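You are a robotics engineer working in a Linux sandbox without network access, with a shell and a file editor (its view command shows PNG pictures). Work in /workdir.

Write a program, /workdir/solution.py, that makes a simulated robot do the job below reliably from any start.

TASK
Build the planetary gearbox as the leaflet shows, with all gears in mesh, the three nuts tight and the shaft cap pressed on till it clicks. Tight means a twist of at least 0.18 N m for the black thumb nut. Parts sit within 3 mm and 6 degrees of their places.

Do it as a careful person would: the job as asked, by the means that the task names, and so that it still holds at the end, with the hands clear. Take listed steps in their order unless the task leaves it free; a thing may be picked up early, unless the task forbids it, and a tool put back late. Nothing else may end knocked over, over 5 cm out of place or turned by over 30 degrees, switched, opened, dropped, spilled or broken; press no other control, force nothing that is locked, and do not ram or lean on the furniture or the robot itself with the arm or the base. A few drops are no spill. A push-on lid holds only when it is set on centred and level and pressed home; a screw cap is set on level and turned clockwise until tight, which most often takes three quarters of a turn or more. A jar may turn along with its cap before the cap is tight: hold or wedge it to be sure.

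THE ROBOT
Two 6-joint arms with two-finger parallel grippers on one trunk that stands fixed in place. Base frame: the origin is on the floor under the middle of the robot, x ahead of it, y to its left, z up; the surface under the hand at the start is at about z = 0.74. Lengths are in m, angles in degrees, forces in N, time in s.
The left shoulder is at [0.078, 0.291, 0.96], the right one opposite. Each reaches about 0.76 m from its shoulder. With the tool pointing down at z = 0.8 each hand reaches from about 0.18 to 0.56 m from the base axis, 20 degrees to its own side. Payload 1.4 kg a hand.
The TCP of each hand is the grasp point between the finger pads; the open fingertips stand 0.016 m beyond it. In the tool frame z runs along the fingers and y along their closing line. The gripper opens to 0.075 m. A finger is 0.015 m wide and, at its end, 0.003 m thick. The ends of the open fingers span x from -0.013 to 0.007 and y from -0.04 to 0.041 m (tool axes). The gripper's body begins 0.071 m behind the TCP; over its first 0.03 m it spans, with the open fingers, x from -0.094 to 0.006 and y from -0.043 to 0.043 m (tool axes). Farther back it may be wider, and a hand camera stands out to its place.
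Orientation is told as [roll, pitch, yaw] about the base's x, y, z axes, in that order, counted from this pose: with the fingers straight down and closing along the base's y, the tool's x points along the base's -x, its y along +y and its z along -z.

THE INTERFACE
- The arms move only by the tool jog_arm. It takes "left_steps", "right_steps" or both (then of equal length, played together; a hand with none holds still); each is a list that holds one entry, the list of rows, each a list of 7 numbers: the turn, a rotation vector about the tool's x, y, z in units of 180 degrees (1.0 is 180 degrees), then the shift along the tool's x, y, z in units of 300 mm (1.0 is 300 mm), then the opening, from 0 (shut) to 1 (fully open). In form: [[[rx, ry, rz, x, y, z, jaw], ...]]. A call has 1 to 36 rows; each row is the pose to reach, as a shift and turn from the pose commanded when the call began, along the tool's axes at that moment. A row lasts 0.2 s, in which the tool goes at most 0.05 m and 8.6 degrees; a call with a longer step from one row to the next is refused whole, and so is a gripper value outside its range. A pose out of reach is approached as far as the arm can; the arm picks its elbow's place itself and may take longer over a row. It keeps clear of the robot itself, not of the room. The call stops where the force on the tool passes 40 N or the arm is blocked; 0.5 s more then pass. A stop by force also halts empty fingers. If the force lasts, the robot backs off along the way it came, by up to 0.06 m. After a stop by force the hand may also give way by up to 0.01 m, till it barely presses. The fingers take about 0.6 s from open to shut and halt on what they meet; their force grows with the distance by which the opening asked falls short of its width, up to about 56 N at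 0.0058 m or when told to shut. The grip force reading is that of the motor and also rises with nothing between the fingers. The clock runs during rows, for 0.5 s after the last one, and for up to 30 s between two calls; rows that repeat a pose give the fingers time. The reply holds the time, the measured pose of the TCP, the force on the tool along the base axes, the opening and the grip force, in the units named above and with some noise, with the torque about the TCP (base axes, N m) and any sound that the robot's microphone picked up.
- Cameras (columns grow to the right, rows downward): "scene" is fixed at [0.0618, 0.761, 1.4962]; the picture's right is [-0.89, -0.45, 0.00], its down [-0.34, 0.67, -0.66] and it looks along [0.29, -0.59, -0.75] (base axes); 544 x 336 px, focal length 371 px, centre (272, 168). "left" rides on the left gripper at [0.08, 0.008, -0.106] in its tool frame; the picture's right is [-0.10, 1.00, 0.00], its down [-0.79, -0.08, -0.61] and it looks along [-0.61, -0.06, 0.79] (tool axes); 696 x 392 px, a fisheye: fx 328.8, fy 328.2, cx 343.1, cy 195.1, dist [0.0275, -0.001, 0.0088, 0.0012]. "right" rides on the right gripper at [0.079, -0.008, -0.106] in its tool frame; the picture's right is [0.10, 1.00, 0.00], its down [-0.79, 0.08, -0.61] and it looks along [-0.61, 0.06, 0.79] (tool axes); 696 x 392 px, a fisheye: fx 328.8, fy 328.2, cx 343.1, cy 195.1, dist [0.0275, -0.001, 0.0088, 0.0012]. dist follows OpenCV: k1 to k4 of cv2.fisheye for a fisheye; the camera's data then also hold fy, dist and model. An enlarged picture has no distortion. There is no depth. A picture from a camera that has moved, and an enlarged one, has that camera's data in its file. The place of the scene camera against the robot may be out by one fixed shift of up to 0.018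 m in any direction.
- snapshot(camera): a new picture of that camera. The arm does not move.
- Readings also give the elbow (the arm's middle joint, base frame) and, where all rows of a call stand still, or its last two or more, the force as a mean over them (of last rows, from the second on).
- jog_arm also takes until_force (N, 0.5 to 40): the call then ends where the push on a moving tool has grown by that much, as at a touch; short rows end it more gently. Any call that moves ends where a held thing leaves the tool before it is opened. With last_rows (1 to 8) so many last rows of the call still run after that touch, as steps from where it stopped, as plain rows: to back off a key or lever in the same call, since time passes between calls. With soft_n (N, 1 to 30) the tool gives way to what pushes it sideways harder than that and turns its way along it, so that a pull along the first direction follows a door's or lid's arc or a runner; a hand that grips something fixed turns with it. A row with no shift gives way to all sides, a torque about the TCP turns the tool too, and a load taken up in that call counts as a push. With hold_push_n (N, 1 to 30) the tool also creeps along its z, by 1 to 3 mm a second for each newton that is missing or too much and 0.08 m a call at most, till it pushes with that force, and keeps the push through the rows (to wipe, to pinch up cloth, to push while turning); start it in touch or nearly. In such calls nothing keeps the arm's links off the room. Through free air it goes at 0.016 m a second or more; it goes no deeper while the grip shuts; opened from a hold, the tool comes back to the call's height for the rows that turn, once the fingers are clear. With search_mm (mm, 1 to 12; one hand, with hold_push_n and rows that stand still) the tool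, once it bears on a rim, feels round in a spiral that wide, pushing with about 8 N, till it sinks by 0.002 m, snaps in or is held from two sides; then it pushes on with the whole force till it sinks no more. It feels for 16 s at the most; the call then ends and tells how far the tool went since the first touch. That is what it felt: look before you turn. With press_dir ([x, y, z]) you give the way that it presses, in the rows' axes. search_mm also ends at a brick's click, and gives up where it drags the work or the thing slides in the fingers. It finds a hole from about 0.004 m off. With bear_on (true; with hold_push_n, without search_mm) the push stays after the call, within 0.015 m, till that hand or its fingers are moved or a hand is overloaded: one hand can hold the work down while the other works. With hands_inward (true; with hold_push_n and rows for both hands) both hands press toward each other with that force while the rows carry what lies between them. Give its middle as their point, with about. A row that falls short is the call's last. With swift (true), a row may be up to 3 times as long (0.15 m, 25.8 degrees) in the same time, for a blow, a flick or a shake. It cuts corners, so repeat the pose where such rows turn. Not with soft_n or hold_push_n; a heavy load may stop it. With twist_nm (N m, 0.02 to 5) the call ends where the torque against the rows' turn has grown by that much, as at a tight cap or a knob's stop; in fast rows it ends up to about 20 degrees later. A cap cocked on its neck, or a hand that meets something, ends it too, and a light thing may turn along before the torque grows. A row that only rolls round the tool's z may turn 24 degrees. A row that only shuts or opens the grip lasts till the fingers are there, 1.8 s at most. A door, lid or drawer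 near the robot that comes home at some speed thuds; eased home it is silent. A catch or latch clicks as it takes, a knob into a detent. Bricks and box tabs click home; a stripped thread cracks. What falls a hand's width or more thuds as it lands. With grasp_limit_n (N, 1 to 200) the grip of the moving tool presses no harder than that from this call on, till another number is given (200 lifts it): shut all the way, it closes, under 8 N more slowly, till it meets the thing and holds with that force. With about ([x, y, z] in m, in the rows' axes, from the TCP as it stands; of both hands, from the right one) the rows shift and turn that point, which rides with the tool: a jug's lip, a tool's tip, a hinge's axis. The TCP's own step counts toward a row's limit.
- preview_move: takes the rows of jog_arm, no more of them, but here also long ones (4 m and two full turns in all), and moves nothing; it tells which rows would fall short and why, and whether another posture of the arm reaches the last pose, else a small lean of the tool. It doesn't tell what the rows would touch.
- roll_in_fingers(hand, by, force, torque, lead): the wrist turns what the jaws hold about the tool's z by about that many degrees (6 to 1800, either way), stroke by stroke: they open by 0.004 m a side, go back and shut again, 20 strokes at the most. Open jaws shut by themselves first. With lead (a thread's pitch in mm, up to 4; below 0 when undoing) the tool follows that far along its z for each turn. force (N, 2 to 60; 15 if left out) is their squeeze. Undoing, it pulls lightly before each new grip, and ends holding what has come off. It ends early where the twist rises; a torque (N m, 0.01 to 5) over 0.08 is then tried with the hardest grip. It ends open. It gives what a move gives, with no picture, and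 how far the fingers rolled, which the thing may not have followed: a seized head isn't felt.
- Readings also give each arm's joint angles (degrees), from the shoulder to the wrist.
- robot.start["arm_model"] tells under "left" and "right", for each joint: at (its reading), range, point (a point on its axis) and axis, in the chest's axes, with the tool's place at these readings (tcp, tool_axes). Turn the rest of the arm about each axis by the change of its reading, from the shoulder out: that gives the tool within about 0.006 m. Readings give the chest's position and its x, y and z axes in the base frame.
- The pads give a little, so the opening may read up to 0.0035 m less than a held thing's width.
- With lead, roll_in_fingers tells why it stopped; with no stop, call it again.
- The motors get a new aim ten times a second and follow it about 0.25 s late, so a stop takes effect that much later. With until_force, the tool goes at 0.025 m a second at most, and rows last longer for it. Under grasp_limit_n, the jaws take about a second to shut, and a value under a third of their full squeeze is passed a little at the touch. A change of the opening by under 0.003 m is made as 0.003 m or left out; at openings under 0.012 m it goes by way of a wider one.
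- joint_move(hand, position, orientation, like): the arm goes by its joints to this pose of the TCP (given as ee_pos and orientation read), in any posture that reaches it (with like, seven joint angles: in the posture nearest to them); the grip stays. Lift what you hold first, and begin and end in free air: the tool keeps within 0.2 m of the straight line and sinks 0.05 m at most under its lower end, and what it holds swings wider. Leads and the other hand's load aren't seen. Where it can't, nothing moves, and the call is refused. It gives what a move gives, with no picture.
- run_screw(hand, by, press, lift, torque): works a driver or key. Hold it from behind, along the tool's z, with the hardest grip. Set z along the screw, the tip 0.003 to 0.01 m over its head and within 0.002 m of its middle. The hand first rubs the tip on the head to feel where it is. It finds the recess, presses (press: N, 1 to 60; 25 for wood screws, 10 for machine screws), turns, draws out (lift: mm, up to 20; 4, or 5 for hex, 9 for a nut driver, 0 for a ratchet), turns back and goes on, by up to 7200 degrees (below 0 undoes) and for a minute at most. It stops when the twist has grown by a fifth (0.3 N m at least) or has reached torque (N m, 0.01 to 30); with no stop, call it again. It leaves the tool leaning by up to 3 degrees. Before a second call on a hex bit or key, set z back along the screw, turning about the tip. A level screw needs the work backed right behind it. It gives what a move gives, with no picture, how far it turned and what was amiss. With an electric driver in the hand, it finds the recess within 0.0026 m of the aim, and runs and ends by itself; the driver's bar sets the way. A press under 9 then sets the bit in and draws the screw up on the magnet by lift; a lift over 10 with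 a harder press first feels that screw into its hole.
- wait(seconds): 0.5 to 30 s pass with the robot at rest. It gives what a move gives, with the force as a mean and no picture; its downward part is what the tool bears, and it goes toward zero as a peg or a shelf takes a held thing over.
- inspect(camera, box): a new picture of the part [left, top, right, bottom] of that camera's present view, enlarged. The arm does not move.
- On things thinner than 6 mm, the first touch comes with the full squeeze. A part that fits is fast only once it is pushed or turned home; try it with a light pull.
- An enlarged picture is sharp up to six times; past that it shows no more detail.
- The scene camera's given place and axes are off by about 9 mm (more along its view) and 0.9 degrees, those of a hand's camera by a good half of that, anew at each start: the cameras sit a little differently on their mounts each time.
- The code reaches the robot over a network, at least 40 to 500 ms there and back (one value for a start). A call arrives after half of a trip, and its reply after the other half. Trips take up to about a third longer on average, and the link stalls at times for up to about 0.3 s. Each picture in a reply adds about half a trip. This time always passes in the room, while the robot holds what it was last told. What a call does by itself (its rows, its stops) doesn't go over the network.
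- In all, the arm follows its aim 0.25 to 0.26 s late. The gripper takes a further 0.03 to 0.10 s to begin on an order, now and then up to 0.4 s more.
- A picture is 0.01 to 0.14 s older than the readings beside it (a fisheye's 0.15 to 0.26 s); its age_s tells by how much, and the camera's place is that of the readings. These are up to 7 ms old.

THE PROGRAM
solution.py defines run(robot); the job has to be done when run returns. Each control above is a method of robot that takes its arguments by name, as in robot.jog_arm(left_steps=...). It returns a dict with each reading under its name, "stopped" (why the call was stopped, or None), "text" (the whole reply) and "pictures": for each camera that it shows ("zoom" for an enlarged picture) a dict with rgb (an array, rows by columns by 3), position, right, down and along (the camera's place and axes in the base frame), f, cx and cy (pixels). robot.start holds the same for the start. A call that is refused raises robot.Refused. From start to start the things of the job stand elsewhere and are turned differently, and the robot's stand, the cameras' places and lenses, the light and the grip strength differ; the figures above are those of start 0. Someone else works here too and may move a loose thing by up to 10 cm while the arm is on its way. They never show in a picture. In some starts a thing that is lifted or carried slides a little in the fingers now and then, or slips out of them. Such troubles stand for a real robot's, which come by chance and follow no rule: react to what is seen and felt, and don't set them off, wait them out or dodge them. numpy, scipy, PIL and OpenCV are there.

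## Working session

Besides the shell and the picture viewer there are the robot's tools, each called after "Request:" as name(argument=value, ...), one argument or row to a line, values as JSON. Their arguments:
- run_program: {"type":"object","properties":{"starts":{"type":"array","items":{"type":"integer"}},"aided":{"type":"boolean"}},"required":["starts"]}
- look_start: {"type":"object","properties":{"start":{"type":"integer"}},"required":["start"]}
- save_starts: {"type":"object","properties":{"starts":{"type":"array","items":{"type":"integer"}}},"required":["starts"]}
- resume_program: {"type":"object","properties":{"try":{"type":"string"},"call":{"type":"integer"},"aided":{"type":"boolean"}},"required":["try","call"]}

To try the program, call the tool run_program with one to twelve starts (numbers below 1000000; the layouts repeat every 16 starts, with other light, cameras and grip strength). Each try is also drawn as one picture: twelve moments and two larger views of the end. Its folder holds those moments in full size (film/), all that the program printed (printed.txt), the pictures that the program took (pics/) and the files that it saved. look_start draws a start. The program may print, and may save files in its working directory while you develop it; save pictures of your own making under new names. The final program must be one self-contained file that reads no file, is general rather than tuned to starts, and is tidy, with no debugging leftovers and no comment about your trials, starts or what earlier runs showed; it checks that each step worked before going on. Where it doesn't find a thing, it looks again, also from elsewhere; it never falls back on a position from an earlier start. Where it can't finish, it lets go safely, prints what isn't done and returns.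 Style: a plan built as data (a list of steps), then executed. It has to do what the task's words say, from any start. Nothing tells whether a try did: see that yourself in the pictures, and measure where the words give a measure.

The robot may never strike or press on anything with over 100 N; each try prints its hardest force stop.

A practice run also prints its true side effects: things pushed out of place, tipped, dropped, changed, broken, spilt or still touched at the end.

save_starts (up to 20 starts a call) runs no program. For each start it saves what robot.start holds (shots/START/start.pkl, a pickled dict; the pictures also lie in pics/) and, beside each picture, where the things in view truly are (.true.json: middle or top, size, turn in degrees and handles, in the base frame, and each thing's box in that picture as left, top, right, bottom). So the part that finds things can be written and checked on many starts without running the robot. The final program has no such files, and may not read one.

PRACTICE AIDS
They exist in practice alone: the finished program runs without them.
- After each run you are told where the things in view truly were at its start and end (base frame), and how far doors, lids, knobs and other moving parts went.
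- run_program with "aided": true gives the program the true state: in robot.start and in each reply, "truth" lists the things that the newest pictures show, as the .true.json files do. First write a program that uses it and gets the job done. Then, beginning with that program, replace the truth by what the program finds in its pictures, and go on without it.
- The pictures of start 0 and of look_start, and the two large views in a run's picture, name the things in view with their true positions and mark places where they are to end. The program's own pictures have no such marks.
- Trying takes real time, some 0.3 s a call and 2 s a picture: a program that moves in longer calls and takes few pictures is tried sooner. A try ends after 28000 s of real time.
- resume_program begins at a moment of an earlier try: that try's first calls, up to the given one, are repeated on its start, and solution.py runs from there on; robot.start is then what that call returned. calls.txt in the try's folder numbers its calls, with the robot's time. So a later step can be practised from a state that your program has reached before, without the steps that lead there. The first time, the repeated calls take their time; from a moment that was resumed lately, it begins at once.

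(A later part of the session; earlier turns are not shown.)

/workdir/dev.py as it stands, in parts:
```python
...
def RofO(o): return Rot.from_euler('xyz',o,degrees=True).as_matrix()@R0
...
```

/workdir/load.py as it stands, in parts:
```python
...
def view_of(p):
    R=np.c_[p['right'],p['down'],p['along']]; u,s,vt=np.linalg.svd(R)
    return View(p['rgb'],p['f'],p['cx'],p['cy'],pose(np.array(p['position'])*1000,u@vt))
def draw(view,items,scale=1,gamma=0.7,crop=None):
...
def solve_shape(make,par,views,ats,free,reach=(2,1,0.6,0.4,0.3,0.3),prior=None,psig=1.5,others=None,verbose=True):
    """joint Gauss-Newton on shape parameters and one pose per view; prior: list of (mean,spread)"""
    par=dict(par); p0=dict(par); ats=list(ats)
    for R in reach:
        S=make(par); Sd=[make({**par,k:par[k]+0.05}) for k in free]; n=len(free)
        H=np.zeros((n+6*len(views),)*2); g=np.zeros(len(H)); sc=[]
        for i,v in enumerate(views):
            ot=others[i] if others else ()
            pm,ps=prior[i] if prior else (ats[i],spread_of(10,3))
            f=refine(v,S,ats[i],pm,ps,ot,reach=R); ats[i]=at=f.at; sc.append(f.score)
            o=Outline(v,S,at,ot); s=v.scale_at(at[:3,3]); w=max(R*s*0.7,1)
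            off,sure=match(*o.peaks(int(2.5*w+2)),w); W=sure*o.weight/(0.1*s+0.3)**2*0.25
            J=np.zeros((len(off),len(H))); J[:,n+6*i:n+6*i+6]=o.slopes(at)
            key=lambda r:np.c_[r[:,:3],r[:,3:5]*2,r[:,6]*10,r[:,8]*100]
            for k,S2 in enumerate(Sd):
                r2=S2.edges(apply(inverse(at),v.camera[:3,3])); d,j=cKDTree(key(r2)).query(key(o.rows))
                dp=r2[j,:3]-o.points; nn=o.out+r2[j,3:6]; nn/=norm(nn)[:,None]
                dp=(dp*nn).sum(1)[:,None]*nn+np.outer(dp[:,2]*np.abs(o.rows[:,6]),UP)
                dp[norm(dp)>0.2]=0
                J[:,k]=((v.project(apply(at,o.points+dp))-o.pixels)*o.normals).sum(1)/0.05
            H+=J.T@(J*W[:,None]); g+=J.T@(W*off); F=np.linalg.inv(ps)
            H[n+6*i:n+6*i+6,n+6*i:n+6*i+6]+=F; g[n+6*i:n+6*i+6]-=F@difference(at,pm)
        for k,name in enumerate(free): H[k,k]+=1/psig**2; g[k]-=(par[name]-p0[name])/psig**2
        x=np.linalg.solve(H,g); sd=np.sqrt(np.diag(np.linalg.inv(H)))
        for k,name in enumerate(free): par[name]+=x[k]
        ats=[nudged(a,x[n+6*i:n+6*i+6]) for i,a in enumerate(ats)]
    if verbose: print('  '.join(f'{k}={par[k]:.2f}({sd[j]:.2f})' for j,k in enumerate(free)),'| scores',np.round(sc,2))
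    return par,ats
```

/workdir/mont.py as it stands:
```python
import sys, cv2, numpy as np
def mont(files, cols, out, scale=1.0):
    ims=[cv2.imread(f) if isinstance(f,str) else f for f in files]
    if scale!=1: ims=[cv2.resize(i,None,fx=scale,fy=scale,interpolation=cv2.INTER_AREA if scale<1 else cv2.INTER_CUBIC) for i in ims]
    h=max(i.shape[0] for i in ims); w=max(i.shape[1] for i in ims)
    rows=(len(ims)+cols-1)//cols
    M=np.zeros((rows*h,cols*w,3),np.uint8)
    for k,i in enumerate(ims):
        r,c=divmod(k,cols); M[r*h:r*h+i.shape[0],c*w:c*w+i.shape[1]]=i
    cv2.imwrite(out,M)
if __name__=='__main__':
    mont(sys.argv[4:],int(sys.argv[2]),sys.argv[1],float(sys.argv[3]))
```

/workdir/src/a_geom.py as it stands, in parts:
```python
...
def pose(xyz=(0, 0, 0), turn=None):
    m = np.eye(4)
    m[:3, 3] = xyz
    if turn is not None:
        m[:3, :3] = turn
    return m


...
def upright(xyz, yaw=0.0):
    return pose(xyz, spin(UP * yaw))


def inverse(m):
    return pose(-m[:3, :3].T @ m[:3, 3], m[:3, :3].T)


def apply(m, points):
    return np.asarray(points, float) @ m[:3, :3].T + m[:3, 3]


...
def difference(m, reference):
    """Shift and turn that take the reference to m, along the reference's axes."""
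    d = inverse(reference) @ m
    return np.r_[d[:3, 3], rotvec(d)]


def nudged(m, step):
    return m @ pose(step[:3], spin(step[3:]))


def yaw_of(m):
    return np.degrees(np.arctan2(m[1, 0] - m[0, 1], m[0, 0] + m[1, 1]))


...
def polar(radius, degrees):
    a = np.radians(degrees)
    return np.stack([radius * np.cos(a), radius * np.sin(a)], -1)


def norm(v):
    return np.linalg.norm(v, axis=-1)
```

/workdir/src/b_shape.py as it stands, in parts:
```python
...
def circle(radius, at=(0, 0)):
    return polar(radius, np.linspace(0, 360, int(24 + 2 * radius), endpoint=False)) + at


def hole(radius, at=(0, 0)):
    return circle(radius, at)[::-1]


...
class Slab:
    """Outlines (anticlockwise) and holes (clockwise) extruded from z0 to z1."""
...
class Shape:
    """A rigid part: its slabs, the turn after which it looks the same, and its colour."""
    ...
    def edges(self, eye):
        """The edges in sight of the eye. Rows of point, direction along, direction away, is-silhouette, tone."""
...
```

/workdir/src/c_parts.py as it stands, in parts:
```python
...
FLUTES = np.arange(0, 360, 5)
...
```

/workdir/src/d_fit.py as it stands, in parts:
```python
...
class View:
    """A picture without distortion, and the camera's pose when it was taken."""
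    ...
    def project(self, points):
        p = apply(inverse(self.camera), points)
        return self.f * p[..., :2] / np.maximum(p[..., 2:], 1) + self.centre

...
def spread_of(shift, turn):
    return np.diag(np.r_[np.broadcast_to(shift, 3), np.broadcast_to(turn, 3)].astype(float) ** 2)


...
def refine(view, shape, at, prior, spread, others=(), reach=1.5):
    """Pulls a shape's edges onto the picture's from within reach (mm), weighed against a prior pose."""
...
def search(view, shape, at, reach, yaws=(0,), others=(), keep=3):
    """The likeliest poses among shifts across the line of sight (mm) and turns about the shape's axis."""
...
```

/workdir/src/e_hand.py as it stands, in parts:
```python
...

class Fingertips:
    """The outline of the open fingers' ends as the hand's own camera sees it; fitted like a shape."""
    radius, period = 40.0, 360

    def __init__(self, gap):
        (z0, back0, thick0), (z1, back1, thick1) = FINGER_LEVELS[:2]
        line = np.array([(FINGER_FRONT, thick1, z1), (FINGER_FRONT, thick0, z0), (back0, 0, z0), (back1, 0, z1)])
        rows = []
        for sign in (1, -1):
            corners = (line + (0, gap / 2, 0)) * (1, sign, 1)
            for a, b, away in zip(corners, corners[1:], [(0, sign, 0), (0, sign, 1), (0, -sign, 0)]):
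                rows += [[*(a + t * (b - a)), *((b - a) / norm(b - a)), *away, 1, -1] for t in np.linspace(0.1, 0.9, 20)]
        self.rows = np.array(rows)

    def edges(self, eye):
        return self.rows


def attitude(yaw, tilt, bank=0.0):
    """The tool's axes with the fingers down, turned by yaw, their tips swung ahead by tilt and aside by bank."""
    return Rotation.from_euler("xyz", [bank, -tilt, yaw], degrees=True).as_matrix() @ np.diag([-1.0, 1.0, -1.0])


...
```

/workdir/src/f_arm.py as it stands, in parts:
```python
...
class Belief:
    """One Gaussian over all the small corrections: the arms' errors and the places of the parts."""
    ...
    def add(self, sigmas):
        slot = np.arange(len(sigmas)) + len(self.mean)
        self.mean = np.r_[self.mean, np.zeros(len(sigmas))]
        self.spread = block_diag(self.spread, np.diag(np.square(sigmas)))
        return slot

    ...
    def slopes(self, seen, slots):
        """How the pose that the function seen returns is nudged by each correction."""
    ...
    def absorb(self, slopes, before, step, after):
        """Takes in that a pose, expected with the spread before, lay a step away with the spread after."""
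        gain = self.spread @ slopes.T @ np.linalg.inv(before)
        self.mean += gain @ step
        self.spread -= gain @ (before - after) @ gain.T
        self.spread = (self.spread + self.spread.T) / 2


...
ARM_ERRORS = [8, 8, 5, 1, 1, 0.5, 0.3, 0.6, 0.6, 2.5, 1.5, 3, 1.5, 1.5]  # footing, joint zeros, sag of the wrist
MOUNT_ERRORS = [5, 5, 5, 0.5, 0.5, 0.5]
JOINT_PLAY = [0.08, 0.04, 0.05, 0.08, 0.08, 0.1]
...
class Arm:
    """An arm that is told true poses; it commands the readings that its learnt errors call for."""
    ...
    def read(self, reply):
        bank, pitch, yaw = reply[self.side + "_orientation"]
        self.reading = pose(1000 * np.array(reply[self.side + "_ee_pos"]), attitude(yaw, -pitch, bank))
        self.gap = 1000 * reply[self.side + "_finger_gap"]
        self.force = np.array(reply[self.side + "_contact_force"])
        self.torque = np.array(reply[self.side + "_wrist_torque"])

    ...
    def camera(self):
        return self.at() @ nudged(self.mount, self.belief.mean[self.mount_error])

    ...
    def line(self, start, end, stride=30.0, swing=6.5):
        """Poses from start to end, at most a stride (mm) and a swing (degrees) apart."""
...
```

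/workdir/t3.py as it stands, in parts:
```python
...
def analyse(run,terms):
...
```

```bash
cd /workdir/runs/009_start16 && grep -v jog_arm dev.txt | cut -c1-190 | awk 'NR<=34 || /errors|missing/ || NR>95'; python ../../mont.py ../../v/m.png 5 0.5 fits/0000* $(ls fits/*.jpg | tail -8)
```

```text
[4 6s] mount right [0. 0. 0. 0. 0. 0.]
[7 8s] fit 1 r bridge score 0.98 n 673 d [ 8.19  1.37 -6.04 -2.16  2.39  9.73] at [ 495.23 -196.86  736.46] yaw 9.7 (0.5s)
[7 8s] fit 2 r ring score 0.16 n 834 d [ 30.86 -28.06  -1.57  -1.15  -3.11 -41.29] at [ 509.42 -226.93  740.93] yaw -41.3 (0.8s)
[7 8s] fit 3 r bridge score 0.98 n 673 d [-0.02  0.   -6.03 -1.95  2.6  -0.  ] at [ 495.21 -196.87  736.47] yaw 9.7 (0.3s)
[8 8s] fit 4 r red carrier score 0.20 n 538 d [-9.07  9.97 -1.26 -0.14 -0.01 25.85] at [543.06 -66.79 741.24] yaw 25.8 (0.4s)
[8 8s] fit 5 r crank score 0.81 n 382 d [  24.37   13.87    0.86    0.06    0.13 -147.14] at [575.42 -63.35 743.36] yaw -147.1 (0.5s)
[8 8s] fit 6 r crank score 0.81 n 382 d [-0.05  0.01  0.81 -0.09  0.03 -0.01] at [575.46 -63.33 743.31] yaw -147.2 (0.1s)
[9 8s] fit 7 r sun score 0.83 n 677 d [-3.28  0.08  1.8   0.01  0.14  1.13] at [ 352.44 -222.53  744.3 ] yaw 1.1 (0.2s)
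[9 8s] fit 8 r cap score 0.73 n 214 d [  8.07  -0.87   0.44  -0.32   0.1  -15.  ] at [ 368.36 -223.73  742.94] yaw -15.0 (0.1s)
[9 8s] fit 9 r sun score 0.83 n 677 d [-0.    0.    1.81  0.01  0.14 -0.  ] at [ 352.44 -222.53  744.31] yaw 1.1 (0.2s)
[10 8s] fit 10 r planet score 0.78 n 527 d [ 3.84  4.12 -0.06  0.07 -0.19 10.25] at [414.19 -15.14 742.44] yaw 10.2 (0.2s)
[10 8s] fit 11 r planet score 0.78 n 527 d [ 0.03  0.02 -0.09  0.04 -0.2  -0.  ] at [414.21 -15.12 742.41] yaw 10.2 (0.1s)
[11 8s] fit 12 r planet score 0.76 n 547 d [ 1.05  3.12 -0.08  0.13 -0.09  1.1 ] at [345.95 -12.32 742.42] yaw 1.1 (0.2s)
[11 8s] fit 13 r planet score 0.76 n 547 d [ 0.01  0.02 -0.1   0.13 -0.09 -0.  ] at [345.96 -12.31 742.4 ] yaw 1.1 (0.2s)
[12 8s] fit 14 r planet score 0.76 n 542 d [ 4.52  3.39 -0.14  0.01 -0.19 -2.83] at [415.37 -83.23 742.36] yaw -2.8 (0.2s)
[12 8s] fit 15 r planet score 0.77 n 542 d [ 0.02  0.02 -0.17  0.02 -0.19 -0.  ] at [415.39 -83.21 742.33] yaw -2.8 (0.1s)
[13 8s] fit 16 r planet score 0.77 n 571 d [  2.77   3.33  -0.25   0.1   -0.05 -11.9 ] at [347.18 -80.42 742.25] yaw -11.9 (0.2s)
[13 8s] fit 17 r planet score 0.76 n 571 d [ 0.01  0.01 -0.28  0.1  -0.03 -0.  ] at [347.19 -80.41 742.22] yaw -11.9 (0.2s)
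[14 8s] fit 18 r planet score 0.79 n 560 d [ 3.38  2.85  0.24  0.   -0.15 14.15] at [ 416.38 -151.43  742.74] yaw 14.1 (0.2s)
[14 8s] fit 19 r planet score 0.79 n 561 d [ 0.02  0.    0.21 -0.03 -0.15 -0.  ] at [ 416.4  -151.43  742.71] yaw 14.1 (0.2s)
[15 8s] fit 20 r planet score 0.78 n 599 d [ 2.83  2.31 -0.15  0.   -0.11  5.01] at [ 348.4  -148.58  742.35] yaw 5.0 (0.2s)
[15 8s] fit 21 r planet score 0.79 n 599 d [ 0.01  0.   -0.16 -0.01 -0.11  0.  ] at [ 348.4  -148.57  742.34] yaw 5.0 (0.2s)
[16 8s] fit 22 r nut score 0.85 n 236 d [ -2.37  -1.14   4.5    0.08  -0.2  -14.16] at [488.26  -5.32 747.  ] yaw -14.2 (0.1s)
[16 8s] fit 23 r nut score 0.85 n 236 d [-0.01 -0.01  4.51  0.12 -0.17  0.  ] at [488.25  -5.33 747.01] yaw -14.2 (0.1s)
[17 8s] fit 24 r nut score 0.82 n 245 d [-1.69  2.1   4.97 -0.08 -0.02 15.8 ] at [ 415.13 -238.56  747.47] yaw 15.8 (0.1s)
[17 8s] fit 25 r nut score 0.82 n 245 d [-0.01  0.    4.98 -0.08 -0.   -0.  ] at [ 415.13 -238.56  747.48] yaw 15.8 (0.1s)
[18 8s] fit 26 r nut score 0.85 n 213 d [ 1.68  3.75  4.19 -0.03 -0.02 15.79] at [483.82 -63.73 746.69] yaw 15.8 (0.1s)
[18 8s] fit 27 r nut score 0.85 n 213 d [ 0.02  0.01  4.17 -0.03 -0.01  0.  ] at [483.84 -63.72 746.67] yaw 15.8 (0.1s)
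[19 8s] fit 28 r spacer score 0.35 n 237 d [10.5  28.99  7.12 -0.15 -0.12  2.67] at [ 333.47 -151.32  749.62] yaw 2.7 (0.1s)
[19 8s] fit 29 r cap score 0.39 n 213 d [19.31 30.69  7.63 -0.2  -0.02 16.06] at [ 341.66 -149.86  750.13] yaw 16.1 (0.1s)
[21 19s] fit 30 r bridge score 0.93 n 722 d [-3.75 -2.88  1.25 -0.32 -0.14  0.07] at [ 505.23 -190.7   742.15] yaw 9.0 (0.2s)
[21 19s] fit 31 r nut score 0.83 n 238 d [-0.7   0.22  0.51  0.02  0.04  0.13] at [ 414.2  -237.66  745.95] yaw 15.8 (0.1s)
[23 22s] fit 32 r bridge score 0.95 n 639 d [-0.17 -0.81 -0.15 -0.06  0.05 -0.16] at [ 507.84 -187.06  740.64] yaw 8.8 (0.2s)
[23 22s] fit 33 r crank score 0.88 n 401 d [ 0.03  0.19 -0.39  0.1  -0.06 -0.02] at [574.55 -63.08 740.57] yaw -147.3 (0.1s)
[87 122s] fit 94 l ring score 0.89 n 1013 d [-0.01 -0.01  1.38  0.09  0.15 -0.  ] at [353.5  485.04 743.88] yaw -28.6 (0.4s)
[87 122s] left errors [14.15 -1.18 -3.01  0.01 -0.61  0.44  0.17  0.72  0.14  2.42  0.68 -0.33  0.38  0.88] sd [3.79 3.84 2.57 0.15 0.25 0.37 0.27 0.26 0.44 0.45 0.18 0.52 0.28 0.89] mount [
[87 122s] right errors [-8.14 -3.94 -3.2  -0.15 -0.53 -0.12 -0.08  0.8  -0.31 -2.38 -1.5   1.87  0.04 -0.04] sd [3.93 3.77 2.79 0.22 0.28 0.34 0.27 0.32 0.38 0.33 0.2  0.52 0.36 0.84] mount 
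[87 122s]   bridge [ 499.68 -188.01  741.25] yaw 8.0 [3.75 3.61 0.74 0.13 0.12 0.35]
[87 122s]   crank [568.11 -65.7  740.91] yaw -148.1 [3.73 3.66 0.77 0.15 0.13 0.36]
[87 122s]   sun [ 342.36 -220.95  743.14] yaw 0.1 [3.79 3.52 1.37 0.17 0.17 0.49]
[87 122s]   planet [407.57 -14.76 741.75] yaw 9.3 [3.57 3.55 0.75 0.18 0.18 0.46]
[87 122s]   planet [339.51 -10.7  741.79] yaw 0.0 [3.58 3.63 1.38 0.19 0.19 0.49]
[87 122s]   planet [407.54 -82.84 741.84] yaw -3.8 [3.57 3.56 0.72 0.18 0.18 0.45]
[87 122s]   planet [339.65 -78.73 741.62] yaw -12.9 [3.57 3.6  1.38 0.19 0.18 0.48]
[87 122s]   planet [ 407.48 -150.89  742.02] yaw 13.0 [3.68 3.52 0.72 0.17 0.17 0.4 ]
[87 122s]   planet [ 339.74 -146.82  741.7 ] yaw 4.0 [3.68 3.53 1.38 0.18 0.19 0.48]
[87 122s]   nut [482.84  -5.5  745.02] yaw -15.2 [3.55 3.66 0.75 0.19 0.19 0.65]
[87 122s]   nut [ 405.54 -238.    746.06] yaw 14.9 [3.83 3.51 0.77 0.18 0.18 0.48]
[87 122s]   nut [477.8  -63.67 745.17] yaw 14.5 [3.61 3.6  0.73 0.19 0.19 0.63]
[87 122s]   yellow carrier [519.1  325.98 742.39] yaw 44.5 [3.6  3.97 0.89 0.14 0.14 0.37]
[87 122s]   red carrier [349.34 322.5  742.87] yaw -50.6 [3.68 3.66 0.82 0.13 0.14 0.36]
[87 122s]   spacer [405.16 390.3  742.84] yaw 11.1 [3.88 3.63 0.86 0.18 0.18 2.19]
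[87 122s]   spacer [444.32 293.6  742.52] yaw 11.5 [3.73 3.66 0.86 0.18 0.18 2.53]
[87 122s]   spacer [426.74 341.9  742.7 ] yaw 14.5 [3.78 3.65 0.84 0.18 0.18 2.23]
[87 122s]   base [462.18 152.26 739.71] yaw 9.9 [3.62 3.64 0.9  0.13 0.12 0.34]
[87 122s]   cap [584.02  40.88 742.05] yaw -8.8 [3.91 4.26 1.9  0.2  0.19 4.11]
[87 122s]   ring [502.62 493.66 743.14] yaw -0.6 [4.29 3.78 1.07 0.15 0.15 0.39]
[87 122s]   ring [353.55 484.67 743.56] yaw -28.6 [4.19 3.78 1.09 0.16 0.16 0.39]
[87 122s] missing []
[89 128s] fit 95 l cap score 0.74 n 213 d [ 4.58  6.38 -3.04 -0.04 -0.14  0.45] at [589.52  46.48 738.99] yaw -8.4 (0.1s)
[92 136s] fit 96 r nut score 0.85 n 234 d [-1.85 -0.09  1.2   0.33 -0.01  0.15] at [481.19  -4.87 746.55] yaw -15.1 (0.1s)
[94 139s] fit 97 r nut score 0.79 n 235 d [0.44 1.95 1.58 0.13 0.09 0.08] at [483.59  -3.49 747.2 ] yaw -15.0 (0.1s)
[97 144s] fit 98 l yellow carrier score 0.80 n 860 d [ 1.03 -1.62  1.02 -0.02 -0.09 -0.11] at [520.67 324.8  742.9 ] yaw 44.3 (0.2s)
[99 148s] fit 99 l yellow carrier score 0.82 n 898 d [-1.67 -0.96  0.11  0.04 -0.01 -0.18] at [519.11 323.39 742.11] yaw 44.2 (0.3s)
[101 151s] fit 100 l yellow carrier score 0.82 n 851 d [ 1.17 -0.2   0.53 -0.02 -0.15  0.06] at [520.56 325.57 742.48] yaw 44.3 (0.3s)
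```

View /workdir/v/m.png

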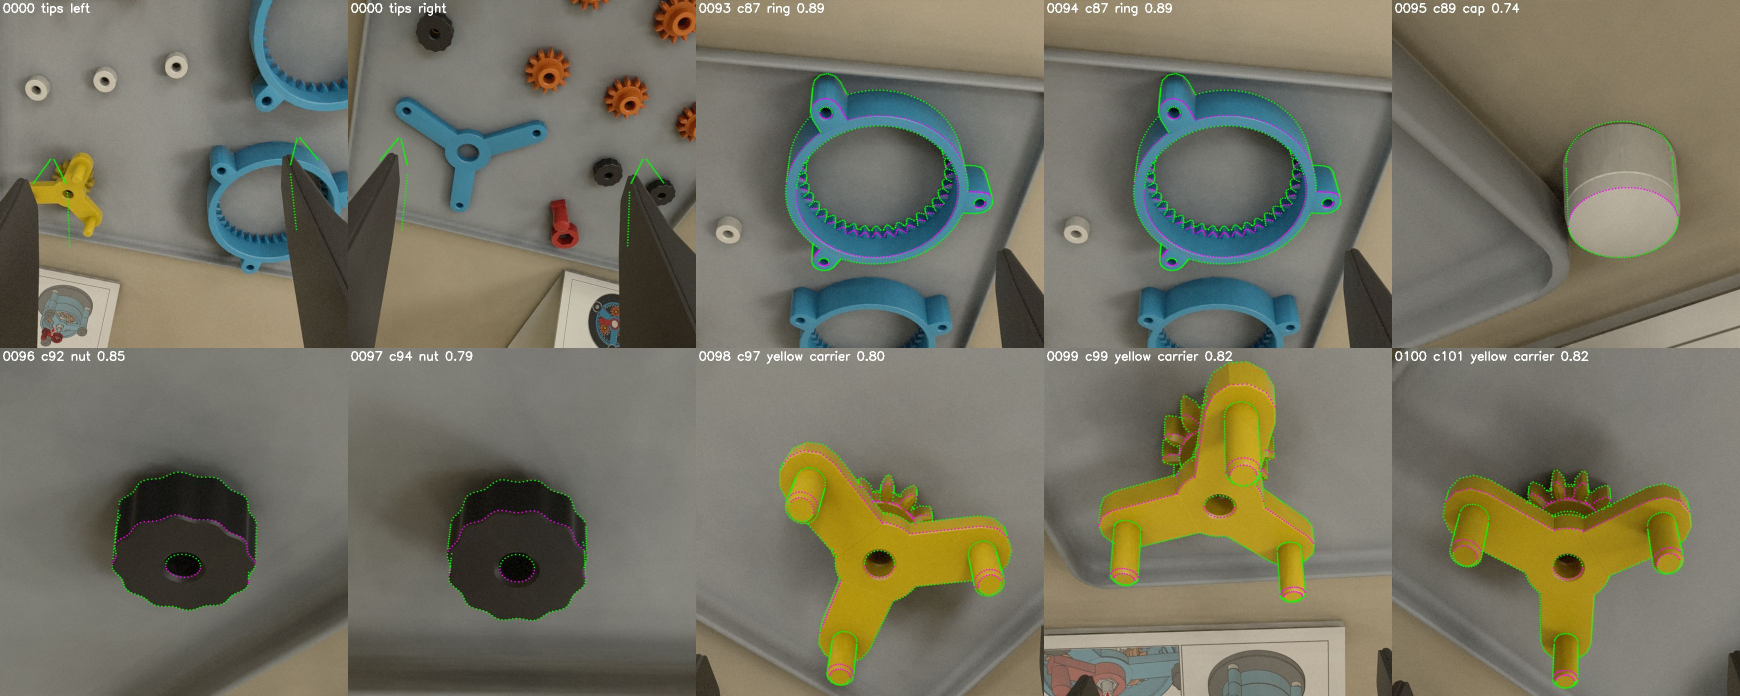

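```bash
cd /workdir && python - <<'E'
s=open('load.py').read()
old=s[s.index("            key=lambda r:"):s.index("            H+=J.T@")]
new='''            key=lambda p,a,w:np.c_[p,w*3]
            for k,S2 in enumerate(Sd):
                r2=S2.edges(apply(inverse(at),v.camera[:3,3])); d,j=cKDTree(key(r2[:,:3],0,r2[:,6:9])).query(key(o.points,0,o.away))
                dp=r2[j,:3]-o.points; al=o.along+r2[j,3:6]; al/=norm(al)[:,None]+1e-9
                dp-=(dp*al).sum(1)[:,None]*al
                dp[norm(dp)>0.2]=0
                J[:,k]=((v.project(apply(at,o.points+dp))-o.pixels)*o.normals).sum(1)/0.05
'''
s=s.replace(old,new)+'''
def vw(e): return View(e['rgb'],e['f'],*e['c'],e['cam'])
'''
open('load.py','w').write(s)
E
cat > t6.py <<'E'
from load import *
import t3
from dev import RofO
ims=[]
for r in (3,13,14):
    run=f'runs/006_start{r}'
    x,_,_=t3.analyse(run,['base','off','mount','sag']); m=x[12:18]; print(m)
    e=[e for e in pickle.load(open(run+'/log.pkl','rb'))[0] if e['tag']=='fing'][0]
    v=view_of(e['pic']); T=pose(np.array(e['pos'])*1000,RofO(e['ori'])); v.camera=inverse(T)@nudged(v.camera,m); g=e['gap']*500
    row=[]
    for sg in (1,-1):
      for ax in (0,1):
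        k=9; us=(-25,15) if ax==0 else (-12,12); zs=(-15,25)
        U,Z=np.meshgrid(np.arange(*us,1/k),np.arange(*zs,1/k)); P=np.zeros(U.shape+(3,)); P[...,2]=Z
        if ax==0: P[...,0]=U; P[...,1]=sg*g
        else: P[...,0]=7; P[...,1]=sg*(g+U)
        im=cv2.remap((255*(v.rgb[...,::-1]/255)**0.55).astype(np.uint8),v.project(P).astype(np.float32),None,cv2.INTER_CUBIC)
        for u in range(us[0]+(-us[0])%5,us[1],5): cv2.line(im,((u-us[0])*k,0),((u-us[0])*k,9999),(0,0,255) if u==0 else (0,160,0),1)
        for z in range(zs[0],zs[1],5): cv2.line(im,(0,(z-zs[0])*k),(9999,(z-zs[0])*k),(0,0,255) if z==0 else (0,160,0),1)
        row.append(im)
    c=v.project(np.array([0,g,8.])).astype(int); cr=(255*(v.rgb[...,::-1]/255)**0.45).astype(np.uint8)[max(c[1]-70,0):c[1]+110,max(c[0]-90,0):c[0]+90]
    row.append(cv2.resize(cr,(360,360),interpolation=cv2.INTER_CUBIC)); ims.append(np.hstack(row))
cv2.imwrite('v/m.png',np.vstack(ims))
E
python t6.py
```

```text
_start3 ['sag'] 36 36 rms [0.64 0.34 0.25 0.06 0.04 0.12]
[-4.93  0.79 -8.83 -0.01  0.5   0.3 ]
start13 ['sag'] 36 36 rms [0.69 0.51 0.25 0.07 0.04 0.1 ]
[ 1.84 -4.05  2.09 -0.21 -0.43 -0.39]
start14 ['sag'] 36 36 rms [0.49 0.5  0.23 0.04 0.06 0.11]
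[-6.56 -1.31  8.76 -0.2   0.32  0.32]
```

View /workdir/v/m.png

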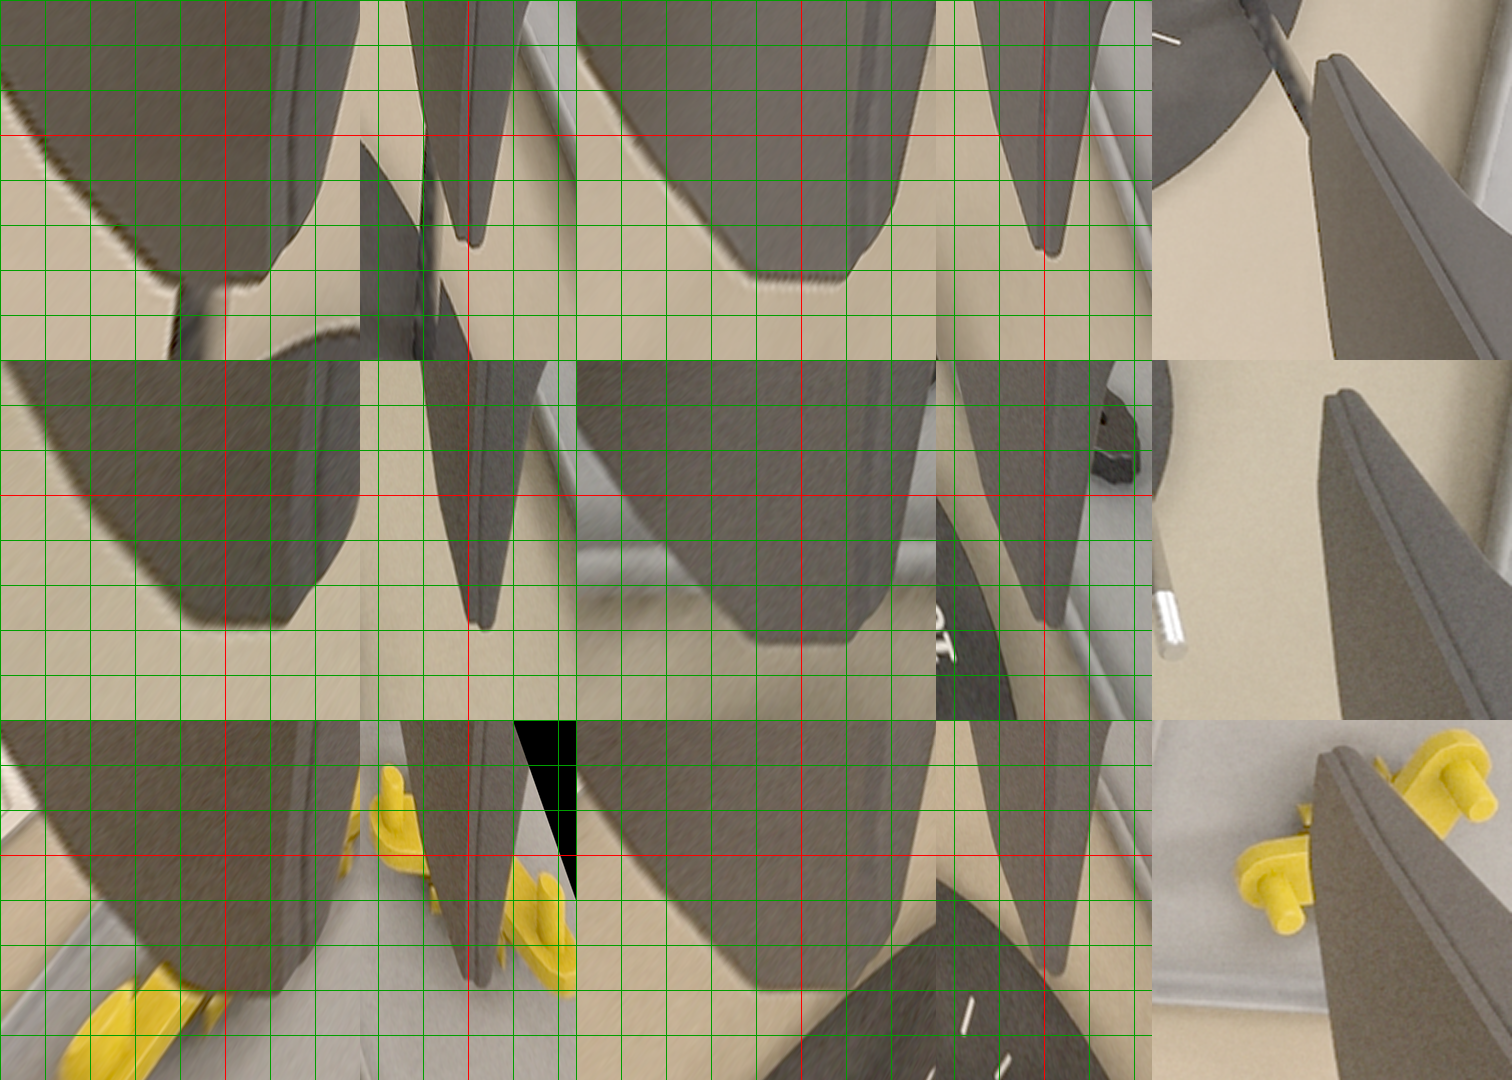

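```bash
cd /workdir && python - <<'E'
s=open('/workdir/src/e_hand.py').read()
old=s[s.index('class Fingertips:'):s.index('def attitude(')]
new='''class Fingertips:
    """The outline of the open fingers' ends as the hand's own camera sees it; it is fitted like a shape."""
    radius = 20.0
    LINES = [((7, 6.7, -10), (7, 4.5, 0), (0, 1, 0)), ((7, 4.5, 0), (7, 1.9, 13), (0, 1, 0)),  # from, to, direction away
             ((4.5, 2.0, 16), (4.5, 0, 15.7), (-1, 0, 1)), ((3.5, 0, 15.7), (-5, 0, 15.7), (0, -1, 0)),
             ((-5.5, 0, 15.4), (-19.5, 0, 0.5), (0, -1, 0))]

    def __init__(self, gap):
        rows = []
        for sign, (a, b, away) in itertools.product((1, -1), np.array(self.LINES)):
            a, b, away = np.array([a + (0, gap / 2, 0), b + (0, gap / 2, 0), away]) * (1, sign, 1)
            rows += [[*(a + t * (b - a)), *((b - a) / norm(b - a)), *away, 1, -1] for t in np.linspace(0.1, 0.9, 16)]
        self.rows = np.array(rows)
        self.period = 360

    def edges(self, eye):
        return self.rows


'''
s=s.replace(old,new); open('/workdir/src/e_hand.py','w').write(s)
s=open('/workdir/src/f_arm.py').read()
s=s.replace("MOUNT_ERRORS = [5, 5, 5,","MOUNT_ERRORS = [4.5, 4.5, 7,"); open('/workdir/src/f_arm.py','w').write(s)
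E
cat > t7.py <<'E'
from load import *
from dev import RofO
M={3:[-4.93,0.79,-8.83,-0.01,0.5,0.3],13:[1.84,-4.05,2.09,-0.21,-0.43,-0.39],14:[-6.56,-1.31,8.76,-0.2,0.32,0.32]}
cases=[]
for r in (3,13,14):
    e=[e for e in pickle.load(open(f'runs/006_start{r}/log.pkl','rb'))[0] if e['tag']=='fing'][0]
    v=view_of(e['pic']); T=pose(np.array(e['pos'])*1000,RofO(e['ori'])); v.camera=inverse(T)@v.camera; cases.append((v,e['gap']*1000,M[r]))
L,S=pickle.load(open('runs/008_start12/log.pkl','rb'))
class Fake: start=S
for e in L:
    if e['tag']=='tips': cases.append((View(e['rgb'],e['f'],*e['c'],Arm(Fake,e['side'],Belief()).mount),e['gap'],None))
ims=[]
for v,gap,m in cases:
    B=Belief(); slot=B.add(MOUNT_ERRORS); c0=v.camera
    sl=B.slopes(lambda:inverse(nudged(c0,B.mean)),slot); before=sl@B.spread@sl.T+spread_of((.5,.2,.5),.1); tips=Fingertips(gap)
    fs=[refine(v,tips,at,pose(),before,reach=r) for at in search(v,tips,pose(),18) for r in (2.5,)]
    f=max(fs,key=lambda f:f.score); B.absorb(sl,before,difference(f.at,pose()),f.spread)
    print([round(x.score,2) for x in fs],B.mean,m, 'tool err',None if m is None else difference(inverse(nudged(c0,B.mean)),inverse(nudged(c0,np.array(m)))))
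    im=draw(v,[(tips,f.at)]); c=v.project(apply(f.at,(0,0,8))).astype(int); ims.append(im[max(c[1]-60,0):c[1]+140])
cv2.imwrite('v/m.png',np.vstack([i[:200] for i in ims[::2]]))
E
python t7.py
cat > t8.py <<'E'
from load import *
V=pickle.load(open('runs/009_start16/views.pkl','rb'))
def nut(p): return Shape([Slab([polar(p['r']+p['a']*np.cos(np.radians(12*FLUTES)),FLUTES),hole(p['h'])],0.5,p['z'],0.7,tone=-1)],30)
def cap(p): return Shape([Slab([circle(p['r'])],0.3,p['z1'],0.5),Slab([circle(p['r2'])],p['z1'],p['z2'],0.5)],0)
for kind,mk,par,z in (('nut',nut,dict(r=12.6,a=.43,h=3.6,z=9.7),741.8),('cap',cap,dict(r=9,z1=11,r2=8.8,z2=13.5),738.6)):
    E=[e for e in V if e['kind']==kind and e['score']>.7 and e['n']>29]; print(len(E),[e['n'] for e in E])
    vs=[vw(e) for e in E]; pr=[(upright((*e['at'][:2,3],z),yaw_of(e['at'])),spread_of((8,8,.5),(.2,.2,5))) for e in E]
    solve_shape(mk,par,vs,[e['at'] for e in E],list(par),prior=pr)
E
python t8.py
```

```text
[np.float64(0.71), np.float64(0.71), np.float64(0.27)] [-4.19 -0.55 -9.88 -0.53  0.29  0.09] [-4.93, 0.79, -8.83, -0.01, 0.5, 0.3] tool err [-0.65 -0.28  0.75 -0.34  0.49  0.03]
[np.float64(0.67), np.float64(0.67), np.float64(0.32)] [ 0.48 -3.38  2.26 -0.25 -0.01 -0.19] [1.84, -4.05, 2.09, -0.21, -0.43, -0.39] tool err [0.66 0.48 0.32 0.45 0.08 0.1 ]
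[np.float64(0.75), np.float64(0.75), np.float64(0.33)] [-5.9  -2.15  9.28 -0.59  0.06  0.73] [-6.56, -1.31, 8.76, -0.2, 0.32, 0.32] tool err [ 0.38 -0.05 -0.4   0.01  0.39 -0.49]
[np.float64(0.8), np.float64(0.8), np.float64(0.8)] [-1.24 -2.56 -9.53 -0.45 -0.52 -0.47] None tool err None
[np.float64(0.79), np.float64(0.24), np.float64(0.23)] [ 1.09 -0.32 -2.56 -0.44  0.2  -0.02] None tool err None
9 [31, 34, 38, 39, 45, 46, 47, 96, 97]
r=12.78(0.02)  a=0.40(0.02)  h=3.19(0.06)  z=9.97(0.06) | scores [0.85 0.89 0.71 0.44 0.82 0.78 0.83 0.84 0.8 ]
2 [55, 95]
r=8.19(0.04)  z1=10.01(0.11)  r2=8.41(0.04)  z2=13.55(0.13) | scores [0.69 0.52]
```

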